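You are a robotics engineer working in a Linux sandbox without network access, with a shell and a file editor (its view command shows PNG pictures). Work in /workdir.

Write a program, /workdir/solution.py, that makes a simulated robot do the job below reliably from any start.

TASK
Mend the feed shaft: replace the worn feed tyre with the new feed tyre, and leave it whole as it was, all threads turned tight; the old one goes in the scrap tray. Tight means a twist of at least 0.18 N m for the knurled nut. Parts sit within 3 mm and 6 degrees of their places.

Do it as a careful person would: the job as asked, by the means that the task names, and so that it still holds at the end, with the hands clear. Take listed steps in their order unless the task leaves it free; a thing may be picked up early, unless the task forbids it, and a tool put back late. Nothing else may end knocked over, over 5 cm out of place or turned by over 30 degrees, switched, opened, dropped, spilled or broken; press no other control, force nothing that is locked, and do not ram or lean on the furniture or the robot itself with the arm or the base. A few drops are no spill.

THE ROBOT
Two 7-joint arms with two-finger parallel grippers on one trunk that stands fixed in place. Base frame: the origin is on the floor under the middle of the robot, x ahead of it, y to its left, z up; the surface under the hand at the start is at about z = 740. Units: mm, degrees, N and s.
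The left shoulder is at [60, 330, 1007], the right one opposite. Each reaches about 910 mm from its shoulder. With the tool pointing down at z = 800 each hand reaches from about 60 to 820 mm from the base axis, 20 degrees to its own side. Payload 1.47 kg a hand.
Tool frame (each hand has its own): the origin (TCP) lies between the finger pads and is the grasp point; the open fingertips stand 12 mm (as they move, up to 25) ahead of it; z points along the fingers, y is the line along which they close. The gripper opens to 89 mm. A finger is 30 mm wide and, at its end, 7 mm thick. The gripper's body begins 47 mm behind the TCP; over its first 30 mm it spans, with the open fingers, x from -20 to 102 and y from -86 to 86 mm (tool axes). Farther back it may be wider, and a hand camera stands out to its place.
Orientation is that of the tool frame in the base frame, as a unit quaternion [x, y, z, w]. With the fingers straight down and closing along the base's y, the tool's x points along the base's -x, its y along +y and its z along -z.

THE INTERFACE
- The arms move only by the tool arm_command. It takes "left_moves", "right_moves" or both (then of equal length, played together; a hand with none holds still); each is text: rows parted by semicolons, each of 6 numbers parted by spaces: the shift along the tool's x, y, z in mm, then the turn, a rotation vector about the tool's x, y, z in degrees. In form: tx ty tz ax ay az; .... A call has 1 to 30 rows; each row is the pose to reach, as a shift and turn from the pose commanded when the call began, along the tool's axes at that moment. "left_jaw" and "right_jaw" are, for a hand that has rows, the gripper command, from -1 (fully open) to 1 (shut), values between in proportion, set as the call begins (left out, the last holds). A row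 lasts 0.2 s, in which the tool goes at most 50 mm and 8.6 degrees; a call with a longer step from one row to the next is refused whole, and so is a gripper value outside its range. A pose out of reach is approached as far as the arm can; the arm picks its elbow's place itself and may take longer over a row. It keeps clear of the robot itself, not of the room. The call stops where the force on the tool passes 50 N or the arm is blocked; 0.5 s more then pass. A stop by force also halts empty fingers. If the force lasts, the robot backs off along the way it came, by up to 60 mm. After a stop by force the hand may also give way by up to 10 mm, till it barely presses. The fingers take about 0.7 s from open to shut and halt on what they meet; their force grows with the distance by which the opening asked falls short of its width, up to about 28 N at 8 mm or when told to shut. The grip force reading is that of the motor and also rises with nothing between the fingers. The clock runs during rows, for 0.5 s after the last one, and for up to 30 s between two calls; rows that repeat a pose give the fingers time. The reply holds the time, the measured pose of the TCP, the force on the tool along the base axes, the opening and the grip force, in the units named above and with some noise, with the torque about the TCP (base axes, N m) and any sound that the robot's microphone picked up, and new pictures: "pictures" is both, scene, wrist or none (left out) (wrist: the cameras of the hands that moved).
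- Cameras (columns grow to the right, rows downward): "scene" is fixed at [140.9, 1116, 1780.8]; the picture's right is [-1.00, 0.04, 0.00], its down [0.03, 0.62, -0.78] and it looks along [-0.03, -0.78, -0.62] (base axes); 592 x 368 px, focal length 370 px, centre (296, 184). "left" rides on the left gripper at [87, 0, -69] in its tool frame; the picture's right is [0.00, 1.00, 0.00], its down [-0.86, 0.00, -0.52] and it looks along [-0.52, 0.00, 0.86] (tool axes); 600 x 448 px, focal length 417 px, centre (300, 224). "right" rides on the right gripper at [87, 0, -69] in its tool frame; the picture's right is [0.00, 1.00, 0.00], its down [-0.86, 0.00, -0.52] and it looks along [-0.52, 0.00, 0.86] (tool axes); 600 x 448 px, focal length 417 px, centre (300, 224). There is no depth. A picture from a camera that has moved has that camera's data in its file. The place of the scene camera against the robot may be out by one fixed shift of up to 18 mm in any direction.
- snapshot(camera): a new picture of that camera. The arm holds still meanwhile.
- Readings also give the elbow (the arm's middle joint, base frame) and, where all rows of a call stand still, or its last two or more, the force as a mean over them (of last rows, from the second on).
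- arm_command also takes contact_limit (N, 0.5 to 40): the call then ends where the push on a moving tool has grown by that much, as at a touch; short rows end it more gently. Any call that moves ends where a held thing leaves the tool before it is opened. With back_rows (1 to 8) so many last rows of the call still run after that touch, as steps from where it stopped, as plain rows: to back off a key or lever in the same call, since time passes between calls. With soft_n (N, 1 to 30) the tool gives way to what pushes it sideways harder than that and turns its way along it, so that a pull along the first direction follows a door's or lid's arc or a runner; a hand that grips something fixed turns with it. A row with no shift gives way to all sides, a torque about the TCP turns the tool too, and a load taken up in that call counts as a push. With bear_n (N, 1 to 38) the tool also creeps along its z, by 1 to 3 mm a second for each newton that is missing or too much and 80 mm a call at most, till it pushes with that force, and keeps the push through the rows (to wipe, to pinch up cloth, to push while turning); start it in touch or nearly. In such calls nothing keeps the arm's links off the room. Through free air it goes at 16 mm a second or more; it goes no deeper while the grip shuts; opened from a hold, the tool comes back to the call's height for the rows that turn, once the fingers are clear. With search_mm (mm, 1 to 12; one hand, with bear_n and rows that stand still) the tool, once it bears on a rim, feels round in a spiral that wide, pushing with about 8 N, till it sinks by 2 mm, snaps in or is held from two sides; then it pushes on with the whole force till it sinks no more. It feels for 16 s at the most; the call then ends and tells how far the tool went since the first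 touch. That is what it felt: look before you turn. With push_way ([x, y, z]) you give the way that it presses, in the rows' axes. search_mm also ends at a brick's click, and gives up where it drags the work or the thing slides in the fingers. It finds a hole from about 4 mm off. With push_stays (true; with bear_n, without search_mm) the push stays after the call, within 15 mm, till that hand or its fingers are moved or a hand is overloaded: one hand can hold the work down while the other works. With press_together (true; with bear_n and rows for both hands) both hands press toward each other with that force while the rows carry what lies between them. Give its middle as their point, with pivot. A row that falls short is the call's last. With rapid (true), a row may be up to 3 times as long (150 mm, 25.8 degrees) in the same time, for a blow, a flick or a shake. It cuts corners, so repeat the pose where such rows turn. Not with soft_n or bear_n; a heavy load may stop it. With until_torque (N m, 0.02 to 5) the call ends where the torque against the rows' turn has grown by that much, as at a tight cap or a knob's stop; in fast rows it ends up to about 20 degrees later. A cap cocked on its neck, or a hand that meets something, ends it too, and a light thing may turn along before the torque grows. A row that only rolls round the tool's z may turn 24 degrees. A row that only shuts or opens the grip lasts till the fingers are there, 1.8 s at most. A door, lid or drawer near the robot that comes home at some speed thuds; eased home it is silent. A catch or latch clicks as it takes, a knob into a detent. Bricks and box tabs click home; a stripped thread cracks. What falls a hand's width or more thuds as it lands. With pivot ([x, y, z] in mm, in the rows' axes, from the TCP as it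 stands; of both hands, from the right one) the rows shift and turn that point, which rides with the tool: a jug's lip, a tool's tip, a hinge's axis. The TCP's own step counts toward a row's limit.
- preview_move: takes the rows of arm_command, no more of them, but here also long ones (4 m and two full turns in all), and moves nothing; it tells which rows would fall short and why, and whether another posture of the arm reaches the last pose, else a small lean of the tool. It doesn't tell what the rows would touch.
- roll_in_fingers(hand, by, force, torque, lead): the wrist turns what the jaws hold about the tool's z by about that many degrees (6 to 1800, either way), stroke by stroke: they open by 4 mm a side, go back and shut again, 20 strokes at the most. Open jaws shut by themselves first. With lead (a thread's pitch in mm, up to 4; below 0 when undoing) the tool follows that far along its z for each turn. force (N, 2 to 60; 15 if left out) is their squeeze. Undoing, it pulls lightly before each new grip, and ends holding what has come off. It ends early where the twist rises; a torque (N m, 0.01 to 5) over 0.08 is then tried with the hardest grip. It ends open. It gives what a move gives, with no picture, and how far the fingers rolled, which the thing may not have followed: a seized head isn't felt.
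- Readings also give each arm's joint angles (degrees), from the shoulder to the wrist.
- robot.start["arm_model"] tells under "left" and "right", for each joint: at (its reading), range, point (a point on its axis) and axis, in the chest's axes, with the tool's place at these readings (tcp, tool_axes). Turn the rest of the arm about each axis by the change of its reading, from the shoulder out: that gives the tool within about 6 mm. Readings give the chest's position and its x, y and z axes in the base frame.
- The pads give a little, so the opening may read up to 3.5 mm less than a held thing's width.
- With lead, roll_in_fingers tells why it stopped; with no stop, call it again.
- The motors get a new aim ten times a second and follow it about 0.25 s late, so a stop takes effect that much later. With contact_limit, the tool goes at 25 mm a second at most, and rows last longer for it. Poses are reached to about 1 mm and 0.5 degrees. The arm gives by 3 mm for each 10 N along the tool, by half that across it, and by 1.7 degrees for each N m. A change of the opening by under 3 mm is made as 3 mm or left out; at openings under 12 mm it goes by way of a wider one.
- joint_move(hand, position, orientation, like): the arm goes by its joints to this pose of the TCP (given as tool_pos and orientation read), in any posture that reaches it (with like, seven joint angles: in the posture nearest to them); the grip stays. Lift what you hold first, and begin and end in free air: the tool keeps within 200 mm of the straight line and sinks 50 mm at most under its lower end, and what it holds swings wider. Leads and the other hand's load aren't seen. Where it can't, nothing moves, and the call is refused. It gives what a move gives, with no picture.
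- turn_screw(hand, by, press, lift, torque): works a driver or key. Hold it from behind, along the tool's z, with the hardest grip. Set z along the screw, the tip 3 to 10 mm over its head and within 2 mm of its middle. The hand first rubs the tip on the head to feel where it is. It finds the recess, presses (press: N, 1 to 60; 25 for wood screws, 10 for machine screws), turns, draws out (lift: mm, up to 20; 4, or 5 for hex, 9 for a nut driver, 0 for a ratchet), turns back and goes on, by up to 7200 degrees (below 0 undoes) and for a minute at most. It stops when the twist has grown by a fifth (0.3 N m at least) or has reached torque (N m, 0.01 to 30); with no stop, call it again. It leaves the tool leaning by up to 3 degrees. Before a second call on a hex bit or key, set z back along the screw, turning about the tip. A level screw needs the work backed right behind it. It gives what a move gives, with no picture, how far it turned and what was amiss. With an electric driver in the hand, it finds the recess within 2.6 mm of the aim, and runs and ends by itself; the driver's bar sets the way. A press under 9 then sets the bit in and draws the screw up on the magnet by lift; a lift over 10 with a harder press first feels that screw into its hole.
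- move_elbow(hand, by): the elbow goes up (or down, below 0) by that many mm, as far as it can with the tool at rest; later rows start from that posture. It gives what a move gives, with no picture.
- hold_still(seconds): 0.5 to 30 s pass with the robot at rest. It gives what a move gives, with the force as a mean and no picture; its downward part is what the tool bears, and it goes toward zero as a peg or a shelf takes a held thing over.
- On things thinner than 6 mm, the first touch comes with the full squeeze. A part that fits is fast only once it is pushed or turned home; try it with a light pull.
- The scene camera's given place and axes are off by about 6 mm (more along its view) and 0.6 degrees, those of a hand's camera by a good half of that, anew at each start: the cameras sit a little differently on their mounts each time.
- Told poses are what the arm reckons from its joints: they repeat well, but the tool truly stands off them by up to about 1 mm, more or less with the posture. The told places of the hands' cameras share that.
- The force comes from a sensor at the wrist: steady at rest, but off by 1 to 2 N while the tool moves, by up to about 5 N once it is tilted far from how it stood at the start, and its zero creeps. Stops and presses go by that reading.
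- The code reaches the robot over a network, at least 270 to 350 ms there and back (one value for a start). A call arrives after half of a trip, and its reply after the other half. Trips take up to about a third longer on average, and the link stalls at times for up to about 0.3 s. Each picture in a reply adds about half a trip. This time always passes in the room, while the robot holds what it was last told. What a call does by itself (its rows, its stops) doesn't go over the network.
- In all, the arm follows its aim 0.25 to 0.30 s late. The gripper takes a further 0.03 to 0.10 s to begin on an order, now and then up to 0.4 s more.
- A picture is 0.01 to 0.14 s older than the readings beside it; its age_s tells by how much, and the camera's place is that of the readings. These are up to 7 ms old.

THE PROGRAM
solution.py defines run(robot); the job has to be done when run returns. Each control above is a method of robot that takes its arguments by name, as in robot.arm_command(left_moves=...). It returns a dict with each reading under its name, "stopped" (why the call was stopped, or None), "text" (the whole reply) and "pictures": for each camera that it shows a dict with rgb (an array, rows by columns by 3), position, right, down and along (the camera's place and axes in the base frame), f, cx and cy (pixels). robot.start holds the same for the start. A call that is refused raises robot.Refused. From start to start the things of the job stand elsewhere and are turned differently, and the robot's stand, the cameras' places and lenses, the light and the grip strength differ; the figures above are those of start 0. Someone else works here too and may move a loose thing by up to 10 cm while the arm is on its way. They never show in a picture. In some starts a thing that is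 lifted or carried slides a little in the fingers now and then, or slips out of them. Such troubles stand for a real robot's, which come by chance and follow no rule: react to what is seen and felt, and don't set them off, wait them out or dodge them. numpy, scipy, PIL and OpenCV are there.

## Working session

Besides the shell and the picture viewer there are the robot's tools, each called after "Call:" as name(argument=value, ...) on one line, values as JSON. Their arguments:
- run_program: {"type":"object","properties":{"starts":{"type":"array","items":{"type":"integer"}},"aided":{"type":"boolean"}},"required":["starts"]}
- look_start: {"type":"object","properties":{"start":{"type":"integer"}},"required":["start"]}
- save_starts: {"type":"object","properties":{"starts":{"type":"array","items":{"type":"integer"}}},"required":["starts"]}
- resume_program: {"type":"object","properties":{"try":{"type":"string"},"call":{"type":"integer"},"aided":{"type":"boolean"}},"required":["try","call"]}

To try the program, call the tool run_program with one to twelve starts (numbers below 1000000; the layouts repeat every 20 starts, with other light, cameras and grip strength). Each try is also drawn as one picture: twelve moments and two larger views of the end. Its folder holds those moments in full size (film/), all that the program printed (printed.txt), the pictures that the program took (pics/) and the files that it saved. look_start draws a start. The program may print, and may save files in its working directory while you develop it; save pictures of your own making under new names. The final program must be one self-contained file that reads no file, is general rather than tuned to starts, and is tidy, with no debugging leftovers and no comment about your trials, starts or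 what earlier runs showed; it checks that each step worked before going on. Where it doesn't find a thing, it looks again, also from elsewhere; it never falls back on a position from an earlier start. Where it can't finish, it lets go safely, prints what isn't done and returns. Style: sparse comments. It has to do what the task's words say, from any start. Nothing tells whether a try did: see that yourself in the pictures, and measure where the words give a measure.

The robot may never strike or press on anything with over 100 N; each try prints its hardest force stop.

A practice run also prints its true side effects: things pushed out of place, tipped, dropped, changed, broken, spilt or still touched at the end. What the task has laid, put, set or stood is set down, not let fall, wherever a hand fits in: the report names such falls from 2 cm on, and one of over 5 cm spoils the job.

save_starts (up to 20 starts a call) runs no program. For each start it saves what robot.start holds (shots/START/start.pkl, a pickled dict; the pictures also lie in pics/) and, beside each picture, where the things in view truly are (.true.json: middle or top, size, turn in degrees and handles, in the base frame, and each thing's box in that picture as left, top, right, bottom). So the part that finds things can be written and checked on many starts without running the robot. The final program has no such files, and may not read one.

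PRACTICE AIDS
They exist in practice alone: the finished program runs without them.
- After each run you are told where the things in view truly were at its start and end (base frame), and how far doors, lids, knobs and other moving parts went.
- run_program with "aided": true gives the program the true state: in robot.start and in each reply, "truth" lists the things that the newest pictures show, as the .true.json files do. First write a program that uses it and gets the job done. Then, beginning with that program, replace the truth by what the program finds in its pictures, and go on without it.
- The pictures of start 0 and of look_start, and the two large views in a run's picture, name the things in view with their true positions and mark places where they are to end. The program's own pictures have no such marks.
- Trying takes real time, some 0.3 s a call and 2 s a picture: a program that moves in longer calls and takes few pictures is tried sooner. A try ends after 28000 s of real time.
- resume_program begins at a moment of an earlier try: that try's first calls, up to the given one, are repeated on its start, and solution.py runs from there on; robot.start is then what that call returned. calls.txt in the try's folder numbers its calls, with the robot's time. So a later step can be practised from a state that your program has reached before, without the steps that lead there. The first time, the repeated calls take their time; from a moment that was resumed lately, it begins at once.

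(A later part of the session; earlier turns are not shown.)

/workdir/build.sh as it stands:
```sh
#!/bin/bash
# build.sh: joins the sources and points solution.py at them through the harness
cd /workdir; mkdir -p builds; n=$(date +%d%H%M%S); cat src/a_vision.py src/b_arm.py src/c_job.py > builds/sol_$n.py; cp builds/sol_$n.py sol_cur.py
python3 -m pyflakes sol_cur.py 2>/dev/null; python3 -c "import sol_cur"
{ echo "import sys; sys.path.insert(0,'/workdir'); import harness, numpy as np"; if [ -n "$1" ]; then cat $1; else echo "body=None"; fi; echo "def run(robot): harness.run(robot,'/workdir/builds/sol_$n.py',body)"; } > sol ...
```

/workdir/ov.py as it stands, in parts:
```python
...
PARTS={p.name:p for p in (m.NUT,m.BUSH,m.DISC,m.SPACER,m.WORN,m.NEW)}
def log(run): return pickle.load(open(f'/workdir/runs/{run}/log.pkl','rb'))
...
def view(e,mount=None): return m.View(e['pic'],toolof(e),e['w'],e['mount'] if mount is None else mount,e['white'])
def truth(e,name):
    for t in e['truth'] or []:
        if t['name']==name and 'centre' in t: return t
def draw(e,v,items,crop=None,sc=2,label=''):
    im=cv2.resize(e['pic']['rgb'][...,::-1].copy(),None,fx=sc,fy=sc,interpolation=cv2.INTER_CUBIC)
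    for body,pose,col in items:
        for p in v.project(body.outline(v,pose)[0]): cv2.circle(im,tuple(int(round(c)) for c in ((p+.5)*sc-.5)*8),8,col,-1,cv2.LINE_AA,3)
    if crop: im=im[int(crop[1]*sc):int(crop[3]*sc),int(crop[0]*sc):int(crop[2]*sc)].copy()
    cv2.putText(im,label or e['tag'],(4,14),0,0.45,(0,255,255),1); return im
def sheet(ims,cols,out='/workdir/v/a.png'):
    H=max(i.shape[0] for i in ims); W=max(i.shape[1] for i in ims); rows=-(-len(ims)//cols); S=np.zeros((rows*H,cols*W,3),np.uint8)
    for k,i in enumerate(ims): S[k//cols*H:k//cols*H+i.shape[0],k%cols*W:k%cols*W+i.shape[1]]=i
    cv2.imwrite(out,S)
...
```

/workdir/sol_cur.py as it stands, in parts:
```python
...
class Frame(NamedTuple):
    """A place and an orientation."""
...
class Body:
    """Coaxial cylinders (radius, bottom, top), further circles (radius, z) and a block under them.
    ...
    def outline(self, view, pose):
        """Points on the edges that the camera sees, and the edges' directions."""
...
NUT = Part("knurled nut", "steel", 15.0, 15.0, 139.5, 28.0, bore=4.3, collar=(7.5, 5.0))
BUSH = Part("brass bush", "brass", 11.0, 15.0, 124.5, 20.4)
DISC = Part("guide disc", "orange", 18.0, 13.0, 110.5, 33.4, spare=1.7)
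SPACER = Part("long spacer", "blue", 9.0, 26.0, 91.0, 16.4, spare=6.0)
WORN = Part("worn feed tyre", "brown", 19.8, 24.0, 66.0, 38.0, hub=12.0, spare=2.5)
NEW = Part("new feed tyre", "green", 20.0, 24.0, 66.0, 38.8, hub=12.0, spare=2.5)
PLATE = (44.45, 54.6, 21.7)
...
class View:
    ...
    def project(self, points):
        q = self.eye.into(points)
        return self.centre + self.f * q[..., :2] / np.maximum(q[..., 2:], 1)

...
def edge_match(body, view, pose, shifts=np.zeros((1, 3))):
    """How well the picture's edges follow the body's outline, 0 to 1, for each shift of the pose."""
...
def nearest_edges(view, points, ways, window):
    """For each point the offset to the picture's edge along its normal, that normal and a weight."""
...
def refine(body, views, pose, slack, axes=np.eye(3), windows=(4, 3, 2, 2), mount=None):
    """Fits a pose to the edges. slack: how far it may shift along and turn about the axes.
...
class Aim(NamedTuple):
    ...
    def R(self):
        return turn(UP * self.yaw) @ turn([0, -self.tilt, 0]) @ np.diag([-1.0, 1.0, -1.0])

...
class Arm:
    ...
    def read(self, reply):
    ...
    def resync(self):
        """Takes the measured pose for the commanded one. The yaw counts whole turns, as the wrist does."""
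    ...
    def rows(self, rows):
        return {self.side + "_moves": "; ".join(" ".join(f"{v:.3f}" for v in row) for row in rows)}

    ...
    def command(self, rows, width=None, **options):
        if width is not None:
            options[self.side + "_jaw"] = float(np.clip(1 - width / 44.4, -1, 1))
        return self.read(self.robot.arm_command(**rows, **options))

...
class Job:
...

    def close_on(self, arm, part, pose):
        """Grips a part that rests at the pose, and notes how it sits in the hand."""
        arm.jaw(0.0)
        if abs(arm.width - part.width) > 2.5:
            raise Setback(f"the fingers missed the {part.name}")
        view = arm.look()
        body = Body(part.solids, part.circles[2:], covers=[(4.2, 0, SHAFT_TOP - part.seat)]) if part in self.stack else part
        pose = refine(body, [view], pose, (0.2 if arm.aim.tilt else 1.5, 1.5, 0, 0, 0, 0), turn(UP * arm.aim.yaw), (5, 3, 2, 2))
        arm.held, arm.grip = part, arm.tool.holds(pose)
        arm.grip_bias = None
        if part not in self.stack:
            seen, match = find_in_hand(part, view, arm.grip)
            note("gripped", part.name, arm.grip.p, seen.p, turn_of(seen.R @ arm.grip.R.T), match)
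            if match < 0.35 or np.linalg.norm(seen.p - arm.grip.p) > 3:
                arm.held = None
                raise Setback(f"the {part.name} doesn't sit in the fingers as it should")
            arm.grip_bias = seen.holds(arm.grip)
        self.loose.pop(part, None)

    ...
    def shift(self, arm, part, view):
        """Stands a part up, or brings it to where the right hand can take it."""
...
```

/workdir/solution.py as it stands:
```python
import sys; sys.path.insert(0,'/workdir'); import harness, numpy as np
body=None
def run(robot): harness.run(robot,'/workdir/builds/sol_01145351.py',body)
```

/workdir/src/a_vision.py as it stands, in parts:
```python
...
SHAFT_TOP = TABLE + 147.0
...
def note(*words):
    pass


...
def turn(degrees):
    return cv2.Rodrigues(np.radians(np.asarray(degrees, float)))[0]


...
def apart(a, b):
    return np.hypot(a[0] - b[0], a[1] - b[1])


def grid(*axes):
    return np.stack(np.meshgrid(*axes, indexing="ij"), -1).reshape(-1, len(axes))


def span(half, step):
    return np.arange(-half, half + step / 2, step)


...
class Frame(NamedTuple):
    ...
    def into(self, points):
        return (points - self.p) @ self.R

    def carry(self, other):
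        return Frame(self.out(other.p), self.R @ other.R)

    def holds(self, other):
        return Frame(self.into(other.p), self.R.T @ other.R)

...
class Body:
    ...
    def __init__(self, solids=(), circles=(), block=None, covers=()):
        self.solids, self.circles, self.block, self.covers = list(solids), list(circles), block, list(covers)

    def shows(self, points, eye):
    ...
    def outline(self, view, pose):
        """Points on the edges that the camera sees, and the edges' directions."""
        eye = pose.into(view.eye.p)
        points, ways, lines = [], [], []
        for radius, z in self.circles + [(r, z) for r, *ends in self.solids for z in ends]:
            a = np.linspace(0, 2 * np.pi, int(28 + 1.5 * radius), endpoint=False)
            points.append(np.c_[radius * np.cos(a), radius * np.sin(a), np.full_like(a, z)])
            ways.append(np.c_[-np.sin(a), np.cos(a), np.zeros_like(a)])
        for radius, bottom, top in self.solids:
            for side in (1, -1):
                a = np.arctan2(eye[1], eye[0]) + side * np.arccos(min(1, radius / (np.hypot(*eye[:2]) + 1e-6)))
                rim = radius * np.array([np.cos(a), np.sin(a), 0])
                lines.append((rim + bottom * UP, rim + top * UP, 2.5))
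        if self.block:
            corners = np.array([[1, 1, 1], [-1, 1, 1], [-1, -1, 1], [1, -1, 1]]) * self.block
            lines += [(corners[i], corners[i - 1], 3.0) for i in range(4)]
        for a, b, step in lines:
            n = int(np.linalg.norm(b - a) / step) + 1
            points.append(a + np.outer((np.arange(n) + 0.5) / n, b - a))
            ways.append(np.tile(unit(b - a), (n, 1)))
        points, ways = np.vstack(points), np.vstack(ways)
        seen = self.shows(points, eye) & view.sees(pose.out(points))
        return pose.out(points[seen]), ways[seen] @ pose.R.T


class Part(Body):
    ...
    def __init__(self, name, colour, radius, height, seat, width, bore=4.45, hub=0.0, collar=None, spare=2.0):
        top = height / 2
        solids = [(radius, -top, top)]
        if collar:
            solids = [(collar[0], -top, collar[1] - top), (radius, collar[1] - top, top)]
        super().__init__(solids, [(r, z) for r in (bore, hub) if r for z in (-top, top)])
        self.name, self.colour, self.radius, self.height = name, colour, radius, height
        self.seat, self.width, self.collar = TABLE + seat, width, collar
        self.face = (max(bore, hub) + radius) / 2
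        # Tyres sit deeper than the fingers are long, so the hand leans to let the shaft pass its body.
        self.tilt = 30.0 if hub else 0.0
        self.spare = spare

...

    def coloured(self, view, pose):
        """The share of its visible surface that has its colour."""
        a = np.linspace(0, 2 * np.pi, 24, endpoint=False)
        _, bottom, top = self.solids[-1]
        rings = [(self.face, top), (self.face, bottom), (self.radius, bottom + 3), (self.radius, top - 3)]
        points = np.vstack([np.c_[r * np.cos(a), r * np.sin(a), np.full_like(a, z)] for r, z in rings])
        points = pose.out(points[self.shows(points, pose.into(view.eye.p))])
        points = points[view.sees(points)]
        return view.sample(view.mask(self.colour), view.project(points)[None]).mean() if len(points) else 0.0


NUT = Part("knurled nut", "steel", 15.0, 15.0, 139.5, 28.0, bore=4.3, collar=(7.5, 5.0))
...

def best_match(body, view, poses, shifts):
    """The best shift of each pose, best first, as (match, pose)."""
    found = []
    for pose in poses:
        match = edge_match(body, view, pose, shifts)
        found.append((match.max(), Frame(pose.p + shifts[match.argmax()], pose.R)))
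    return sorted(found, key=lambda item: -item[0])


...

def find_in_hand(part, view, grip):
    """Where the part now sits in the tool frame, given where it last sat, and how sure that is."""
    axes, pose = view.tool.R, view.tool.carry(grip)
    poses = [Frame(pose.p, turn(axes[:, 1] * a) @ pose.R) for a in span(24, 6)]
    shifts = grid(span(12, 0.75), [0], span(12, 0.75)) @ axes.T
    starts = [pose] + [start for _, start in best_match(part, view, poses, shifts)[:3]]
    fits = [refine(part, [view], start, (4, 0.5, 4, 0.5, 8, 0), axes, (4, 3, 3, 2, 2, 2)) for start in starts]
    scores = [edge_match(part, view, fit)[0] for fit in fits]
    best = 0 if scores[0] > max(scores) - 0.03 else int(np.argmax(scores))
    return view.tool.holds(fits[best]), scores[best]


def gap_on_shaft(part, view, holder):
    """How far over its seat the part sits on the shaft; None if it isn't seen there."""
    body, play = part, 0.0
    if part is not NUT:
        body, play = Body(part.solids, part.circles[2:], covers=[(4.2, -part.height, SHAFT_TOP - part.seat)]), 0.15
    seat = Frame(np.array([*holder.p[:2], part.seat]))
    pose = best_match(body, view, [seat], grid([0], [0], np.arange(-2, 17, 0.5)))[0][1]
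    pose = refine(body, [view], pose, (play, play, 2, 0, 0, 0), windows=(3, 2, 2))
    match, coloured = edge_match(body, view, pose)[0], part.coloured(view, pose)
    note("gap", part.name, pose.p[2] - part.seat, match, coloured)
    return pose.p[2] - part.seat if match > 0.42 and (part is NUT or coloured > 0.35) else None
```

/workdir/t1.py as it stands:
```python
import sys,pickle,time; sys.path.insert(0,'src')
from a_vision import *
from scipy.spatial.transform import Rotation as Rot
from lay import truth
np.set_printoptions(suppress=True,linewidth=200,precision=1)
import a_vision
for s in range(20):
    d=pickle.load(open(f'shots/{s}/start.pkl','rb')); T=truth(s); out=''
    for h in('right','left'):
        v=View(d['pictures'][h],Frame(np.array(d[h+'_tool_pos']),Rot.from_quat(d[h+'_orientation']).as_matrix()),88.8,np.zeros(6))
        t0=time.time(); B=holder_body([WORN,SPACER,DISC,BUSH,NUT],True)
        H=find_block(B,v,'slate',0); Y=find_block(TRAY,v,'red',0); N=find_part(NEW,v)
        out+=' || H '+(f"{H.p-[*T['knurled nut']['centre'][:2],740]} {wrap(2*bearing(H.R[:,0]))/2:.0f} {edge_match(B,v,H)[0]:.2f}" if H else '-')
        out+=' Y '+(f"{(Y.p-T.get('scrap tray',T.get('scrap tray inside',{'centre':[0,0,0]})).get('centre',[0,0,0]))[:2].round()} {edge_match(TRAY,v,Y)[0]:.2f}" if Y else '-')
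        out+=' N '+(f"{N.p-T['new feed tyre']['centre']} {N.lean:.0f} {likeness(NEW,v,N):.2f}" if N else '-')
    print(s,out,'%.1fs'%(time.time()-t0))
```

View /workdir/v/a.png

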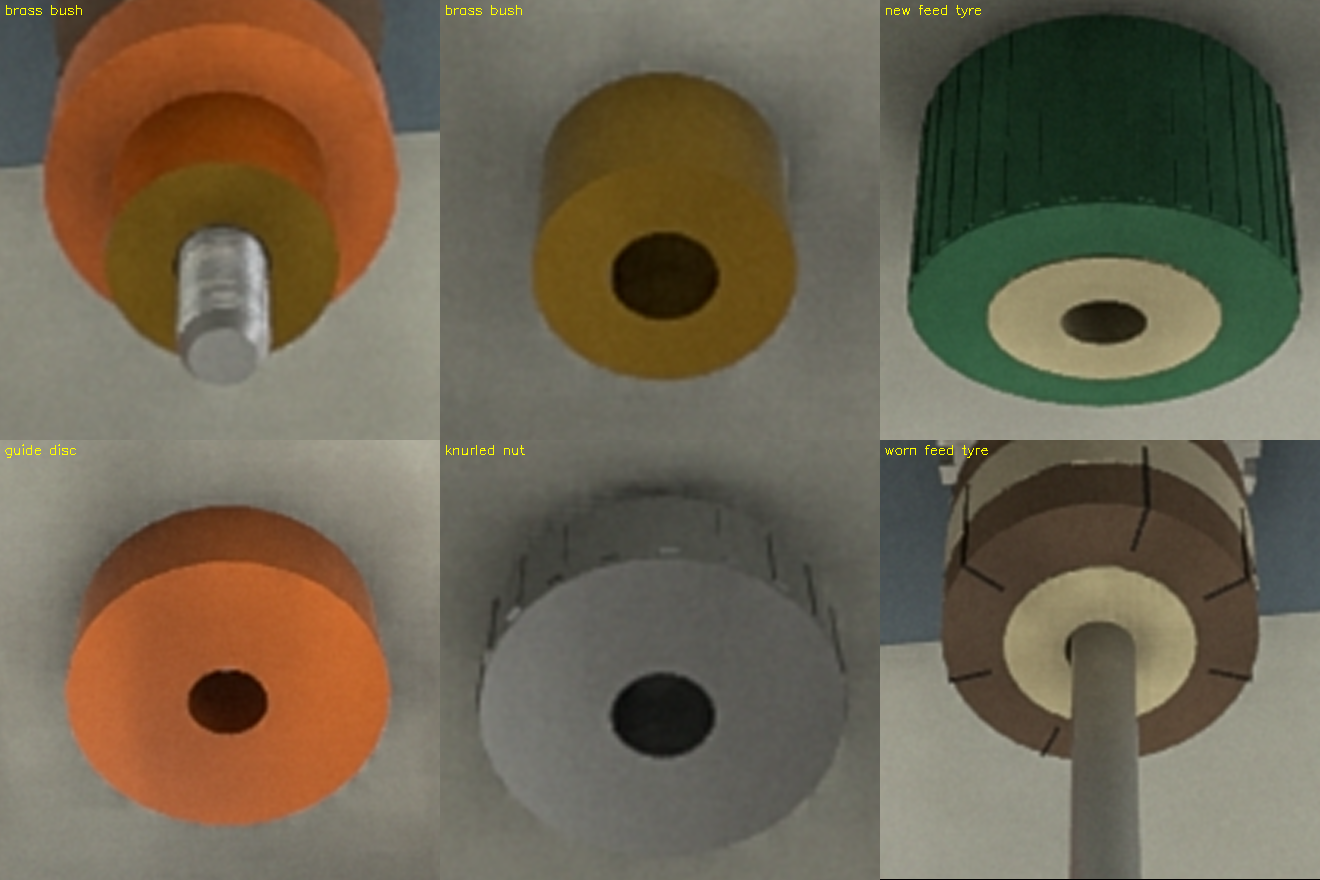

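```bash
cd /workdir && cat > fitgeo.py <<'E'
from ov import *
from scipy.optimize import least_squares
def fit(name,mk,x0,runs,tags=('pick','close_on','locate')):
    groups=[]
    for run in runs:
        L=log(run); G={}
        for e in L:
            t=truth(e,name)
            if t and t['tilt']==0 and t['centre'][2]<760 and any(k in e['tag'] for k in tags) and e['hand']=='right':
                v=view(e)
                if np.linalg.norm(v.eye.p-t['centre'])<330: G.setdefault(tuple(t['centre']),[]).append(v)
        groups+=[(np.array(k,float),vs[:4]) for k,vs in G.items()]
    x=np.array(x0,float)
    items=[(v,m.Frame(p)) for p,vs in groups for v in vs][:40]
    for it in range(4):
        body=mk(*x); rows=[];rhs=[];W=[]
        items=[(v,m.refine(body,[v],p,(3,3,3,0,0,0),windows=(4,3,2) if it==0 else (2,))) for v,p in items]
        for k,(v,p) in enumerate(items):
            pts,ways=body.outline(v,p); off,nr,w=m.nearest_edges(v,pts,ways,2.5); px=v.project(pts)
            J=np.zeros((len(pts),len(x)+3*len(items)))
            for j in range(len(x)):
                x2=x.copy(); x2[j]+=1e-4; p2=mk(*x2).outline(v,p)[0]
                if len(p2)!=len(pts): break
                J[:,j]=((v.project(p2)-px)*nr).sum(1)/1e-4
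            else:
                for j in range(3): J[:,len(x)+3*k+j]=((v.project(pts+np.eye(3)[j]*1e-3)-px)*nr).sum(1)/1e-3
                rows.append(J);rhs.append(off);W.append(w)
        J=np.vstack(rows);b=np.concatenate(rhs);W=np.concatenate(W); d=np.zeros(J.shape[1])
        pri=np.r_[np.full(len(x),1.0),np.tile([1,1,30.],len(items))]
        for s in (2,1,.5,.5):
            w=W/(1+((J@d-b)/s)**2); d=np.linalg.solve(J.T*w@J+np.diag(pri),J.T*w@b)
        x+=d[:len(x)]; print(name,len(items),x,np.median(abs(J@d-b)),np.mean([m.edge_match(mk(*x),v,p)[0] for v,p in items]))
    print([np.round(p.p[2],1) for v,p in items])
runs=['009_start0','009_start2','009_start5','009_start6']
fit('new feed tyre',lambda r,h,rh,hh,b:m.Body([(r,-h,h)],[(rh,hh),(b,hh)]),(19.9,11.7,12.1,12,4.45),runs)
fit('guide disc',lambda r,h,b:m.Body([(r,-h,h)],[(b,h)]),(17.9,6.5,4.45),runs)
fit('brass bush',lambda r,h,b:m.Body([(r,-h,h)],[(b,h)]),(11.1,7.5,4.45),runs)
fit('long spacer',lambda r,h,b:m.Body([(r,-h,h)],[(b,h)]),(9.1,13,4.45),runs)
E
python3 fitgeo.py
```

```text
Traceback (most recent call last):
  File "/workdir/fitgeo.py", line 35, in <module>
    fit('new feed tyre',lambda r,h,rh,hh,b:m.Body([(r,-h,h)],[(rh,hh),(b,hh)]),(19.9,11.7,12.1,12,4.45),runs)
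    ~~~^^^^^^^^^^^^^^^^^^^^^^^^^^^^^^^^^^^^^^^^^^^^^^^^^^^^^^^^^^^^^^^^^^^^^^^^^^^^^^^^^^^^^^^^^^^^^^^^^^^^^^
  File "/workdir/fitgeo.py", line 19, in fit
    pts,ways=body.outline(v,p); off,nr,w=m.nearest_edges(v,pts,ways,2.5); px=v.project(pts)
                                         ~~~~~~~~~~~~~~~^^^^^^^^^^^^^^^^
  File "/workdir/sol_cur.py", line 333, in nearest_edges
    profile = sum(view.sample(view.image, line + k * normals[:, None, ::-1] * [1, -1]) for k in (-1, 0, 1)) / 3
              ~~~^^^^^^^^^^^^^^^^^^^^^^^^^^^^^^^^^^^^^^^^^^^^^^^^^^^^^^^^^^^^^^^^^^^^^^^^^^^^^^^^^^^^^^^^^^
  File "/workdir/sol_cur.py", line 333, in <genexpr>
    profile = sum(view.sample(view.image, line + k * normals[:, None, ::-1] * [1, -1]) for k in (-1, 0, 1)) / 3
                  ~~~~~~~~~~~^^^^^^^^^^^^^^^^^^^^^^^^^^^^^^^^^^^^^^^^^^^^^^^^^^^^^^^^^
  File "/workdir/sol_cur.py", line 250, in sample
    return cv2.remap(image, pixels[..., 0], pixels[..., 1], cv2.INTER_LINEAR, borderMode=cv2.BORDER_REPLICATE)
           ~~~~~~~~~^^^^^^^^^^^^^^^^^^^^^^^^^^^^^^^^^^^^^^^^^^^^^^^^^^^^^^^^^^^^^^^^^^^^^^^^^^^^^^^^^^^^^^^^^^
cv2.error: OpenCV(4.12.0) /io/opencv/modules/imgproc/src/imgwarp.cpp:1703: error: (-215:Assertion failed) !_map1.empty() in function 'remap'
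```

```bash
cd /workdir && sed -i 's/pts,ways=body.outline(v,p); off/pts,ways=body.outline(v,p)\n            if len(pts)<30: continue\n            off/' fitgeo.py && python3 fitgeo.py
```

```text
new feed tyre 35 [20.08 11.45 12.04 11.98  4.37] 0.18826919806462655 0.7438749153129721
new feed tyre 35 [20.11 11.41 12.04 11.94  4.37] 0.18610463806640953 0.7443038487987903
new feed tyre 35 [20.12 11.39 12.04 11.93  4.37] 0.18396418178933793 0.7438845207080961
new feed tyre 35 [20.12 11.38 12.05 11.92  4.37] 0.18185084228776466 0.743609003970389
[np.float64(752.3), np.float64(752.2), np.float64(752.1), np.float64(752.0), np.float64(752.0), np.float64(752.0), np.float64(752.0), np.float64(752.6), np.float64(752.8), np.float64(753.9), np.float64(753.6), np.float64(753.4), np.float64(753.8), np.float64(751.5), np.float64(753.7), np.float64(753.5), np.float64(753.5), np.float64(753.4), np.float64(751.4), np.float64(753.4), np.float64(753.8), np.float64(751.6), np.float64(753.6), np.float64(752.0), np.float64(751.7), np.float64(751.9), np.float64(751.7), np.float64(751.8), np.float64(751.5), np.float64(752.4), np.float64(751.5), np.float64(751.6), np.float64(752.2), np.float64(751.4), np.float64(751.7)]
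guide disc 15 [17.94  6.45  4.44] 0.10578035491862223 0.06433141455400362
guide disc 15 [17.94  6.45  4.44] 0.09611840214652662 0.06437395207788675
guide disc 15 [17.94  6.45  4.44] 0.09747917786597854 0.06437351630147294
guide disc 15 [17.94  6.45  4.44] 0.09892303712051476 0.0643769869036386
[np.float64(746.0), np.float64(746.0), np.float64(746.0), np.float64(746.0), np.float64(746.4), np.float64(746.0), np.float64(746.0), np.float64(746.0), np.float64(746.0), np.float64(746.0), np.float64(746.0), np.float64(746.0), np.float64(746.0), np.float64(746.0), np.float64(746.0)]Traceback (most recent call last):
  File "/workdir/fitgeo.py", line 39, in <module>
    fit('brass bush',lambda r,h,b:m.Body([(r,-h,h)],[(b,h)]),(11.1,7.5,4.45),runs)
    ~~~^^^^^^^^^^^^^^^^^^^^^^^^^^^^^^^^^^^^^^^^^^^^^^^^^^^^^^^^^^^^^^^^^^^^^^^^^^^
  File "/workdir/fitgeo.py", line 30, in fit
    J=np.vstack(rows);b=np.concatenate(rhs);W=np.concatenate(W); d=np.zeros(J.shape[1])
    return _nx.concatenate(arrs, 0, dtype=dtype, casting=casting)
           ~~~~~~~~~~~~~~~^^^^^^^^^^^^^^^^^^^^^^^^^^^^^^^^^^^^^^^
ValueError: need at least one array to concatenate
```

```bash
cd /workdir && ls && sed -n '190,204p' runs/009_start6/calls.txt | cut -c1-160
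cat > exp1.py <<'E'
def body(m,w):
    arm=m.Arm.__new__(m.Arm); arm.robot=w; arm.side='right'; arm.sign=-1; arm.shoulder=np.array([60.,-330.]); arm.held=None
    arm.read(w.start); arm.resync(); print(arm.tool.p)
    down=list(-arm.tool.R[2])
    a=np.radians(np.arange(1,13)*45.)
    r=np.minimum(0.3+0.1*np.arange(12),0.9); r[-1]=0
    rows=[np.r_[arm.tool.R.T@np.array([x*np.cos(b),x*np.sin(b),0]),0,0,0] for x,b in zip(r,a)]
    arm.command(arm.rows(rows),bear_n=2,push_way=down)
    arm.resync(); print(arm.tool.p)
    print(w.hold_still(seconds=0.5)['text'])
E
./build.sh exp1.py
```

```text
__pycache__
aided1.py
build.sh
builds
col.py
dims.py
fitgeo.py
harness.py
lay.py
lib0.py
logsheet.py
mont.py
ov.py
pics
runs
sheet.py
short.py
shots
sol_cur.py
solution.py
src
start0
t1.py
v
vis.py
190 324.9 s arm_command
191 325.3 s snapshot
192 329.9 s arm_command
193 330.3 s snapshot
194 332.1 s arm_command
195 333.2 s arm_command
196 334.2 s arm_command
197 336.1 s arm_command
198 337.9 s arm_command
199 339.4 s arm_command
200 341.0 s arm_command
201 342.3 s arm_command
202 344.3 s arm_command
203 344.7 s snapshot
204 346.3 s arm_command
```

Call:
resume_program(try="009_start6", call=198, aided=true)

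```text
start 6: the program ran to its end; ended at 343 s after 2 calls; force stops 0; side effects: fs long is still touched; picture: runs/010_start6/film.png
truly, at the start (base frame, mm): drive gear middle [605.0, -110.0, 774.0], turned -90.0 degrees; new feed tyre middle [635.0, -3.0, 752.0], turned 136.0 degrees; long spacer middle [605.0, -110.0, 831.0], turned -90.0 degrees; guide disc middle [605.0, -110.0, 850.0], turned -90.0 degrees; brass bush middle [605.0, -110.0, 864.0], turned -90.0 degrees; knurled nut middle [605.0, -110.0, 879.0], turned -90.0 degrees; worn feed tyre middle [605.0, -110.0, 806.0], turned -90.0 degrees; scrap tray inside top [687.0, -278.0, 743.0], turned -112.0 degrees; shaft holder middle [605.0, -110.0, 813.0], turned -90.0 degrees
truly, at the end (base frame, mm): drive gear middle [605.0, -110.0, 774.0], turned -90.0 degrees; new feed tyre middle [605.0, -110.0, 806.0], turned 125.0 degrees; long spacer middle [605.0, -110.0, 878.0], turned -90.0 degrees; guide disc middle [546.0, -290.0, 746.0], turned -107.0 degrees; brass bush middle [496.0, -145.0, 747.0], turned -89.0 degrees; knurled nut middle [530.0, -217.0, 747.0], turned 63.0 degrees; worn feed tyre middle [673.0, -270.0, 756.0], turned -107.0 degrees; scrap tray inside top [687.0, -278.0, 743.0], turned -112.0 degrees; shaft holder middle [605.0, -110.0, 813.0], turned -90.0 degrees; scrap tray middle [687.0, -278.0, 754.0], turned -112.0 degrees; leaflet middle [885.0, -40.0, 873.0], turned -90.0 degrees
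[ 605.3 -109.5  902.1]
   1  341.3 ( 7.4) r  [605.2, -109.2, 896.5] F[0.1, -0.3, -0.1] Tz 0.01 w16.4 q7 -157 
[ 605.2 -109.2  896.5]
   2  342.7 ( 2.9) r  [605.2, -109.2, 896.4] F[0.1, -0.1, -0.2] Tz 0.01 w16.4 q7 -157 
t: 342.7
left_tool_pos: [249.7, 520.1, 1080.0]
left_orientation: [-0.676, 0.737, 0.001, 0.001]
left_wrist_force: [0.4, -0.7, -0.1]
left_mean force: [0.52, -0.81, -0.03]
left_wrist_torque: [0.11, 0.06, 0.0]
left_grip_width: 88.9
left_grasp_force: 0.1
left_joint angles: [3.8, -50.5, -29.0, 131.9, -22.2, 94.4, -112.3]
left_elbow: [-135.0, 368.1, 1229.1]
right_tool_pos: [605.2, -109.2, 896.4]
right_orientation: [0.157, 0.988, 0.001, 0.001]
right_wrist_force: [0.1, -0.1, -0.2]
right_mean force: [0.01, -0.11, -0.15]
right_wrist_torque: [0.01, 0.04, 0.01]
right_grip_width: 16.4
right_grasp_force: 28.2
right_joint angles: [59.1, 34.9, -47.2, 92.7, 27.7, 64.6, -157.0]
right_elbow: [194.0, -181.0, 1226.9]
chest position: [-0.1, 0.0, 1006.9]
chest axes: [[1.0, 0.0, 0.0], [0.0, 1.0, 0.0], [0.0, 0.0, 1.0]]
real 10 s, sim 343 s
```

```bash
cd /workdir && cp -r src src_v1 && python3 - <<'E'
import re
p='src/a_vision.py'; s=open(p).read()
s=s.replace('''        if collar:
            solids = [(collar[0], -top, collar[1] - top), (radius, collar[1] - top, top)]
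        super().__init__(solids, [(r, z) for r in (bore, hub) if r for z in (-top, top)])
''','''        if collar:
            solids = [(collar[0], -top, collar[1] - top), (radius, collar[1] - top, top)]
        if hub:
            solids = [(hub, -top, top), (radius, 0.5 - top, top - 0.5)]
        super().__init__(solids, [(bore, -top), (bore, top)])
''')
s=s.replace('''    def coloured(self, view, pose):
        """The share of its visible surface that has its colour."""
        a = np.linspace(0, 2 * np.pi, 24, endpoint=False)
        _, bottom, top = self.solids[-1]
        rings = [(self.face, top), (self.face, bottom), (self.radius, bottom + 3), (self.radius, top - 3)]
''','''    def threaded(self, z):
        """Its look with the shaft through it and its middle at this height."""
        if SHAFT_TOP < z + self.height / 2 + 2:
            return self
        return Body(self.solids, covers=[(4.2, 0.0, SHAFT_TOP - z)])

    def coloured(self, view, pose, wall=True):
        """The share of its visible surface that has its colour."""
        a = np.linspace(0, 2 * np.pi, 24, endpoint=False)
        _, bottom, top = self.solids[-1]
        rings = [(self.face, top), (self.face, bottom)] + [(self.radius, bottom + 3), (self.radius, top - 3)] * wall
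''')
i=s.index('def find_in_hand')
s=s[:i]+'''def find_in_hand(part, view, grip):
    """Where the part now sits in the tool frame, given where it last sat; None if it isn't seen there."""
    axes, last = view.tool.R, view.tool.carry(grip)

    def merit(pose):
        return edge_match(part, view, pose)[0] - 0.015 * np.linalg.norm(pose.p - last.p) - 0.01 * last.holds(pose).lean

    poses = [Frame(last.p, turn(axes[:, 1] * a) @ last.R) for a in span(24, 6)]
    shifts = grid(span(12, 0.75), [0], span(12, 0.75)) @ axes.T
    starts = [start for _, start in best_match(part, view, poses, shifts, 0.015)]
    starts = [last] + sorted(starts, key=merit)[-3:]
    pose = max((refine(part, [view], start, (4, 0.5, 4, 0.5, 8, 0), axes, (4, 3, 3, 2, 2, 2)) for start in starts), key=merit)
    note("in hand", part.name, view.tool.into(pose.p), view.tool.into(pose.p) - grip.p, last.holds(pose).lean, edge_match(part, view, pose)[0])
    return view.tool.holds(pose) if edge_match(part, view, pose)[0] > 0.5 else None


def gap_on_shaft(part, view, holder):
    """How far over its seat the part sits on the shaft; None if it isn't seen there."""
    def at(z):
        return Frame(np.array([*holder.p[:2], z]))

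    def merit(pose):
        colour = 1.0 if part is NUT else min(1.0, 2 * part.coloured(view, pose, wall=False))
        return edge_match(part.threaded(pose.p[2]), view, pose)[0] * colour

    pose = max(map(at, np.arange(part.seat - 2, SHAFT_TOP + part.height / 2 + 1, 1.0)), key=merit)
    play = 0.0 if part is NUT else 0.15
    pose = refine(part.threaded(pose.p[2]), [view], pose, (play, play, 2, 0, 0, 0), windows=(3, 2, 2))
    note("gap", part.name, pose.p[2] - part.seat, merit(pose))
    return pose.p[2] - part.seat if merit(pose) > 0.55 else None
'''
s=s.replace('''def best_match(body, view, poses, shifts):
    """The best shift of each pose, best first, as (match, pose)."""
    found = []
    for pose in poses:
        match = edge_match(body, view, pose, shifts)
''','''def best_match(body, view, poses, shifts, cost=0.0):
    """The best shift of each pose, best first, as (match, pose). cost is charged for each mm of shift."""
    found = []
    for pose in poses:
        match = edge_match(body, view, pose, shifts) - cost * np.linalg.norm(shifts, axis=1)
''')
open(p,'w').write(s)
E
./build.sh && cat > t2.py <<'E'
# offline: gap_on_shaft true/false separation
import sys
from ov import *
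out=[]
m.note=lambda *a: out.append(a)
res={}
for run in sys.argv[1:]:
    for e in log(run):
        if not any(k in e['tag'] for k in('visit_holder','wind_back')) or e['holder'] is None or not e['mount'].any(): continue
        v=view(e); H=m.Frame(*e['holder'])
        on={}
        for n,p in PARTS.items():
            t=truth(e,n)
            if t and m.apart(t['centre'],H.p)<4: on[n]=t['centre'][2]-p.seat
        top=max(on,key=lambda n:on[n]+PARTS[n].seat) if on else None
        for n,p in PARTS.items():
            if n in on and n!=top: continue
            if n not in on and top and PARTS[top].seat>p.seat+1: continue
            g=m.gap_on_shaft(p,v,H); a=out[-1]
            res.setdefault((n,n in on),[]).append((a[3],a[2]-on.get(n,0),run,e['tag']))
for k,v in sorted(res.items()):
    sc=np.array([x[0] for x in v]); er=np.array([x[1] for x in v])
    print(k,len(v),'min %.2f max %.2f'%(sc.min(),sc.max()),('err %.1f..%.1f'%(er.min(),er.max())) if k[1] else '',v[sc.argmin() if k[1] else sc.argmax()][2:])
E
time python3 t2.py 009_start0 009_start2 009_start5 009_start6
```

```text
('brass bush', False) 40 min 0.00 max 0.00  ('009_start0', '79 visit_holder>look_from')
('brass bush', True) 5 min 0.59 max 0.80 err 0.6..1.8 ('009_start6', '65 visit_holder>look_from')
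('guide disc', False) 35 min 0.00 max 0.00  ('009_start0', '93 visit_holder>look_from')
('guide disc', True) 5 min 0.89 max 0.95 err -0.6..1.9 ('009_start6', '79 visit_holder>look_from')
('knurled nut', False) 45 min 0.02 max 0.29  ('009_start6', '223 visit_holder>look_from')
('knurled nut', True) 48 min 0.68 max 0.95 err -1.7..1.8 ('009_start0', '31 unscrew>wind_back')
('long spacer', False) 6 min 0.00 max 0.00  ('009_start0', '107 visit_holder>look_from')
('long spacer', True) 29 min 0.80 max 0.95 err -1.0..1.7 ('009_start5', '91 visit_holder>look_from')
('new feed tyre', False) 4 min 0.00 max 0.00  ('009_start0', '107 visit_holder>look_from')
('new feed tyre', True) 2 min 0.74 max 0.82 err -0.5..1.7 ('009_start6', '182 visit_holder>look_from')
('worn feed tyre', False) 2 min 0.00 max 0.00  ('009_start0', '161 visit_holder>look_from')
('worn feed tyre', True) 4 min 0.71 max 0.82 err 0.2..1.5 ('009_start6', '107 visit_holder>look_from')
real	0m10.945s
user	0m10.694s
sys	0m0.356s
```

```bash
cd /workdir && cat > t3.py <<'E'
# offline: find_in_hand with a simulated slide (the told grip is shifted instead)
import sys
from ov import *
rng=np.random.default_rng(0); res={}
for run in sys.argv[1:]:
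    L=log(run)
    for e in L:
        if not e['held'] or not any(k in e['tag'] for k in('thread_on','take_off')): continue
        n,g=e['held']; g=m.Frame(*g); p=PARTS[n]; v=view(e)
        base=m.find_in_hand(p,v,g)
        if base is None: print('none',run,e['tag'],n); continue
        errs=[]
        for k in range(8):
            d=rng.normal(size=3)*[3,0,3]; a=rng.normal()*5*(k%2)
            g2=m.Frame(base.p+d,m.turn([0,a,0])@base.R); f=m.find_in_hand(p,v,g2)
            errs.append((99,99) if f is None else (np.linalg.norm((base.R.T@(f.p-base.p))[:2]),base.holds(f).lean))
        errs=np.array(errs); print(run,e['tag'],n,'d',base.p-g.p,'lean %.1f'%g.holds(base).lean,'| side',errs[:,0].round(1),'lean',errs[:,1].max().round(1))
E
time python3 t3.py 009_start0 009_start2 009_start5 009_start6
```

```text
009_start0 58 strip>take_off knurled nut d [-0.78 -0.06  0.17] lean 0.0 | side [0.1 0.4 0.  0.7 0.4 0.  0.  0.5] lean 0.8
009_start0 72 strip>take_off brass bush d [ 0.65 -0.14 -0.03] lean 0.0 | side [0.  0.1 0.2 0.  0.1 0.1 0.2 0. ] lean 0.1
009_start0 86 strip>take_off guide disc d [-0.3  -0.08 -0.1 ] lean 0.2 | side [0. 0. 0. 0. 0. 0. 0. 0.] lean 0.0
009_start0 100 strip>take_off long spacer d [0.03 0.05 0.63] lean 0.2 | side [0.1 0.1 0.1 0.1 0.1 0.1 0.  0.1] lean 0.1
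009_start0 114 scrap>take_off worn feed tyre d [-0.3   0.84 -0.45] lean 0.0 | side [0.1 0.1 0.1 0.1 0.1 0.1 0.1 0.1] lean 0.1
009_start0 154 fit>thread_on new feed tyre d [-0.11 -0.05  0.41] lean 0.2 | side [0.1 0.  0.  0.  0.  0.  0.  0. ] lean 0.1
009_start0 172 fit>thread_on long spacer d [-0.21  0.27  0.94] lean 0.1 | side [0.  0.1 0.1 0.  0.1 0.1 0.  0.1] lean 0.1
009_start0 192 fit>thread_on guide disc d [ 0.51 -0.22  0.61] lean 0.2 | side [0.1 0.1 0.1 0.  0.  0.1 0.  0.1] lean 0.1
009_start0 212 fit>thread_on brass bush d [-0.35  0.11 -0.28] lean 0.1 | side [0.  0.1 0.  0.2 0.  0.  0.  0.2] lean 0.2
009_start0 232 fit>thread_on knurled nut d [-0.31  0.31  0.19] lean 0.1 | side [0.1 0.1 0.1 0.1 0.  0.1 0.1 0.2] lean 0.2
009_start2 54 strip>take_off knurled nut d [-1.28  0.12  1.27] lean 0.2 | side [0.1 0.4 0.1 0.5 0.3 0.5 0.1 0.3] lean 0.4
009_start2 68 strip>take_off brass bush d [ 1.2  -0.02 -0.27] lean 0.0 | side [0.1 0.1 0.2 0.1 0.1 0.2 0.1 0.1] lean 0.1
009_start2 82 strip>take_off guide disc d [ 0.28  0.23 -1.23] lean 0.3 | side [0.  0.  0.  0.4 0.2 0.3 0.  0.4] lean 0.3
009_start2 96 strip>take_off long spacer d [ 0.35  0.15 -0.84] lean 0.2 | side [0.1 0.1 0.2 0.1 0.1 0.1 0.1 0.3] lean 0.1
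009_start2 110 scrap>take_off worn feed tyre d [ 0.52 -0.16 -1.38] lean 0.0 | side [0.  0.  0.  0.  0.1 0.  0.  0. ] lean 0.0
009_start5 56 strip>take_off knurled nut d [-0.17  0.06 -0.13] lean 0.4 | side [0.2 0.3 0.3 0.4 0.3 0.4 0.3 0.4] lean 0.4
009_start5 70 strip>take_off brass bush d [ 0.13  0.36 -0.74] lean 0.6 | side [0.1 0.1 0.1 0.1 0.  0.1 0.1 0.1] lean 0.1
009_start5 84 strip>take_off guide disc d [-0.5  0.1  0.7] lean 0.3 | side [0.  0.1 0.  0.2 0.2 0.2 0.  0. ] lean 0.2
009_start5 98 strip>take_off long spacer d [-0.63 -0.11  0.67] lean 0.6 | side [0.1 0.  0.1 0.1 0.3 0.2 0.3 0.3] lean 0.2
009_start5 112 scrap>take_off worn feed tyre d [1.02 0.3  0.18] lean 0.2 | side [0.  0.  9.8 0.1 0.  0.1 0.1 0. ] lean 12.1
009_start6 58 strip>take_off knurled nut d [ 0.15  0.36 -0.01] lean 1.0 | side [0.5 1.  0.4 0.7 0.1 1.2 0.9 0.8] lean 0.9
009_start6 72 strip>take_off brass bush d [ 0.29 -0.06  0.03] lean 0.2 | side [0.3 0.1 0.3 0.1 0.2 0.4 0.1 0.2] lean 0.3
009_start6 86 strip>take_off guide disc d [ 0.01 -0.27  0.18] lean 0.1 | side [0.  0.  0.4 0.3 0.  0.5 0.4 0.2] lean 0.4
009_start6 100 strip>take_off long spacer d [-0.16  0.27  0.43] lean 0.1 | side [0.3 0.4 0.4 0.3 0.4 0.4 0.4 0.3] lean 0.3
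009_start6 114 scrap>take_off worn feed tyre d [ 0.67 -0.22  0.12] lean 0.1 | side [ 0.1  0.   0.  10.8  0.  10.1  0.1  0. ] lean 11.3
009_start6 156 fit>thread_on new feed tyre d [0.01 0.12 1.21] lean 0.2 | side [0.1 0.  0.2 0.  0.1 0.  0.  0. ] lean 0.1
009_start6 173 fit>thread_on new feed tyre d [ 0.08 -0.31  0.75] lean 0.1 | side [0.1 0.1 0.1 0.1 0.  0.1 0.1 0. ] lean 0.1
009_start6 193 fit>thread_on long spacer d [-0.23  0.29 -0.45] lean 0.1 | side [0.4 0.1 0.1 0.2 0.2 0.2 0.  0.2] lean 0.2
real	0m20.578s
user	0m20.787s
sys	0m0.280s
```

```bash
cd /workdir && python3 - <<'E'
p='src/a_vision.py'; s=open(p).read()
s=s.replace('''            a = np.linspace(0, 2 * np.pi, int(28 + 1.5 * radius), endpoint=False)
            points.append(''','''            a = np.linspace(0, 2 * np.pi, int(28 + 1.5 * radius), endpoint=False)
            if abs(eye[2] - z) < 0.06 * np.linalg.norm(eye):
                # Of a face seen edge-on only the near rim shows.
                inner = any(r > radius and bottom - 1 < z < top + 1 for r, bottom, top in self.solids)
                a = a[(np.cos(a) * eye[0] + np.sin(a) * eye[1] > radius) & (not inner)]
            points.append(''')
s=s.replace('''        return edge_match(part, view, pose)[0] - 0.015 * np.linalg.norm(pose.p - last.p) - 0.01 * last.holds(pose).lean
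''','''        explained = (edge_match(part, view, pose)[0] - 0.3) * min(len(part.outline(view, pose)[0]) / 110, 1)
        return explained - 0.012 * np.linalg.norm(pose.p - last.p) - 0.008 * last.holds(pose).lean
''')
open(p,'w').write(s)
E
./build.sh; python3 t3.py 009_start0 009_start2 009_start5 009_start6 | cut -c1-150; python3 t1.py 2>&1 | tail -25
```

```text
009_start0 58 strip>take_off knurled nut d [-0.78 -0.06  0.17] lean 0.0 | side [0.1 0.4 0.  0.7 0.4 0.  0.  0.5] lean 0.8
009_start0 72 strip>take_off brass bush d [ 0.65 -0.14 -0.03] lean 0.0 | side [0.  0.1 0.2 0.  0.1 0.1 0.2 0.1] lean 0.1
009_start0 86 strip>take_off guide disc d [-0.3  -0.08 -0.1 ] lean 0.2 | side [0. 0. 0. 0. 0. 0. 0. 0.] lean 0.0
009_start0 100 strip>take_off long spacer d [0.05 0.05 0.61] lean 0.2 | side [0.  0.  0.1 0.1 0.1 0.1 0.  0.1] lean 0.1
009_start0 114 scrap>take_off worn feed tyre d [-0.3   0.84 -0.45] lean 0.0 | side [0.1 0.1 0.1 0.1 0.1 0.1 0.1 0.1] lean 0.1
009_start0 154 fit>thread_on new feed tyre d [-0.11 -0.05  0.41] lean 0.2 | side [0.1 0.  0.  0.  0.  0.  0.  0. ] lean 0.1
009_start0 172 fit>thread_on long spacer d [-0.14  0.27  0.87] lean 0.1 | side [0.1 0.1 0.1 0.1 0.1 0.1 0.  0. ] lean 0.0
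009_start0 192 fit>thread_on guide disc d [ 0.51 -0.22  0.61] lean 0.2 | side [0.1 0.1 0.1 0.  0.  0.1 0.  0.1] lean 0.1
009_start0 212 fit>thread_on brass bush d [-0.35  0.11 -0.28] lean 0.1 | side [0.  0.1 0.  0.2 0.  0.  0.  0.2] lean 0.2
009_start0 232 fit>thread_on knurled nut d [-0.31  0.31  0.19] lean 0.1 | side [0.1 0.1 0.1 0.1 0.  0.1 0.1 0.2] lean 0.2
009_start2 54 strip>take_off knurled nut d [-1.28  0.12  1.27] lean 0.2 | side [0.1 0.4 0.1 0.5 0.3 0.5 0.1 0.5] lean 0.6
009_start2 68 strip>take_off brass bush d [ 1.2  -0.02 -0.27] lean 0.0 | side [0.1 0.1 0.2 0.1 0.1 0.2 0.1 0.1] lean 0.1
009_start2 82 strip>take_off guide disc d [ 0.28  0.23 -1.23] lean 0.3 | side [0.  0.  0.  0.4 0.2 0.3 0.  0.4] lean 0.3
009_start2 96 strip>take_off long spacer d [ 0.35  0.15 -0.84] lean 0.2 | side [0.1 0.1 0.4 0.1 0.1 0.1 0.1 0.3] lean 0.3
009_start2 110 scrap>take_off worn feed tyre d [ 0.49 -0.16 -1.35] lean 0.0 | side [0.1 0.1 0.  0.  0.2 0.  0.  0.1] lean 0.0
009_start5 56 strip>take_off knurled nut d [-0.17  0.06 -0.13] lean 0.4 | side [0.2 0.3 0.3 0.4 0.3 0.4 0.3 0.4] lean 0.4
009_start5 70 strip>take_off brass bush d [ 0.13  0.36 -0.74] lean 0.6 | side [0.1 0.1 0.1 0.1 0.  0.1 0.1 0.1] lean 0.1
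009_start5 84 strip>take_off guide disc d [-0.5  0.1  0.7] lean 0.3 | side [0.  0.1 0.  0.2 0.2 0.2 0.  0. ] lean 0.2
009_start5 98 strip>take_off long spacer d [-0.63 -0.11  0.67] lean 0.6 | side [0.1 0.  0.1 0.1 0.3 0.2 0.3 0.3] lean 0.2
009_start5 112 scrap>take_off worn feed tyre d [1.02 0.3  0.18] lean 0.2 | side [0.  0.  0.1 0.1 0.  0.1 0.  0. ] lean 0.0
009_start6 58 strip>take_off knurled nut d [ 0.15  0.36 -0.01] lean 1.0 | side [0.5 1.  0.4 0.7 0.1 1.2 0.9 0.8] lean 0.9
009_start6 72 strip>take_off brass bush d [ 0.29 -0.06  0.03] lean 0.2 | side [0.3 0.1 0.3 0.1 0.2 0.4 0.  0.2] lean 0.3
009_start6 86 strip>take_off guide disc d [ 0.01 -0.27  0.18] lean 0.1 | side [0.  0.  0.  0.2 0.  0.5 0.  0.2] lean 0.4
009_start6 100 strip>take_off long spacer d [-0.16  0.27  0.43] lean 0.1 | side [0.3 0.4 0.4 0.3 0.4 0.4 0.4 0.3] lean 0.3
009_start6 114 scrap>take_off worn feed tyre d [ 0.67 -0.22  0.12] lean 0.1 | side [0.1 0.1 0.  0.1 0.  0.1 0.1 0. ] lean 0.1
009_start6 156 fit>thread_on new feed tyre d [0.01 0.12 1.21] lean 0.2 | side [0.1 0.  0.2 0.  0.1 0.  0.  0. ] lean 0.1
009_start6 173 fit>thread_on new feed tyre d [ 0.08 -0.31  0.75] lean 0.1 | side [0.1 0.1 0.1 0.2 0.  0.1 0.1 0.1] lean 0.1
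009_start6 193 fit>thread_on long spacer d [-0.36  0.29 -0.3 ] lean 0.1 | side [0.2 0.1 0.2 0.2 0.1 0.1 0.1 0.2] lean 0.2
Traceback (most recent call last):
  File "/workdir/t1.py", line 12, in <module>
    H=find_block(B,v,'slate',0); Y=find_block(TRAY,v,'red',0); N=find_part(NEW,v)
  File "/workdir/src/a_vision.py", line 403, in find_block
    if plausible(pose):
       ~~~~~~~~~^^^^^^
TypeError: 'int' object is not callable
```

```bash
cd /workdir && python3 - <<'E'
from ov import *
ims=[]
for run,i in (('009_start0',34),('009_start0',33),('009_start5',33),('009_start0',35)):
    e=log(run)[i]; ims.append(draw(e,view(e),[],None,1.1))
sheet(ims,2)
E
ls runs/002_start0/pics | head -40; ls v
```

```text
000_left.json
000_left.png
000_right.json
000_right.png
000_scene.json
000_scene.png
005_right.json
005_right.png
008_right.json
008_right.png
012_right.json
012_right.png
015_right.json
015_right.png
019_right.json
019_right.png
022_right.json
022_right.png
026_right.json
026_right.png
031_right.json
031_right.png
a.png
m0.png
m1.png
m2.png
m3.png
m4.png
```

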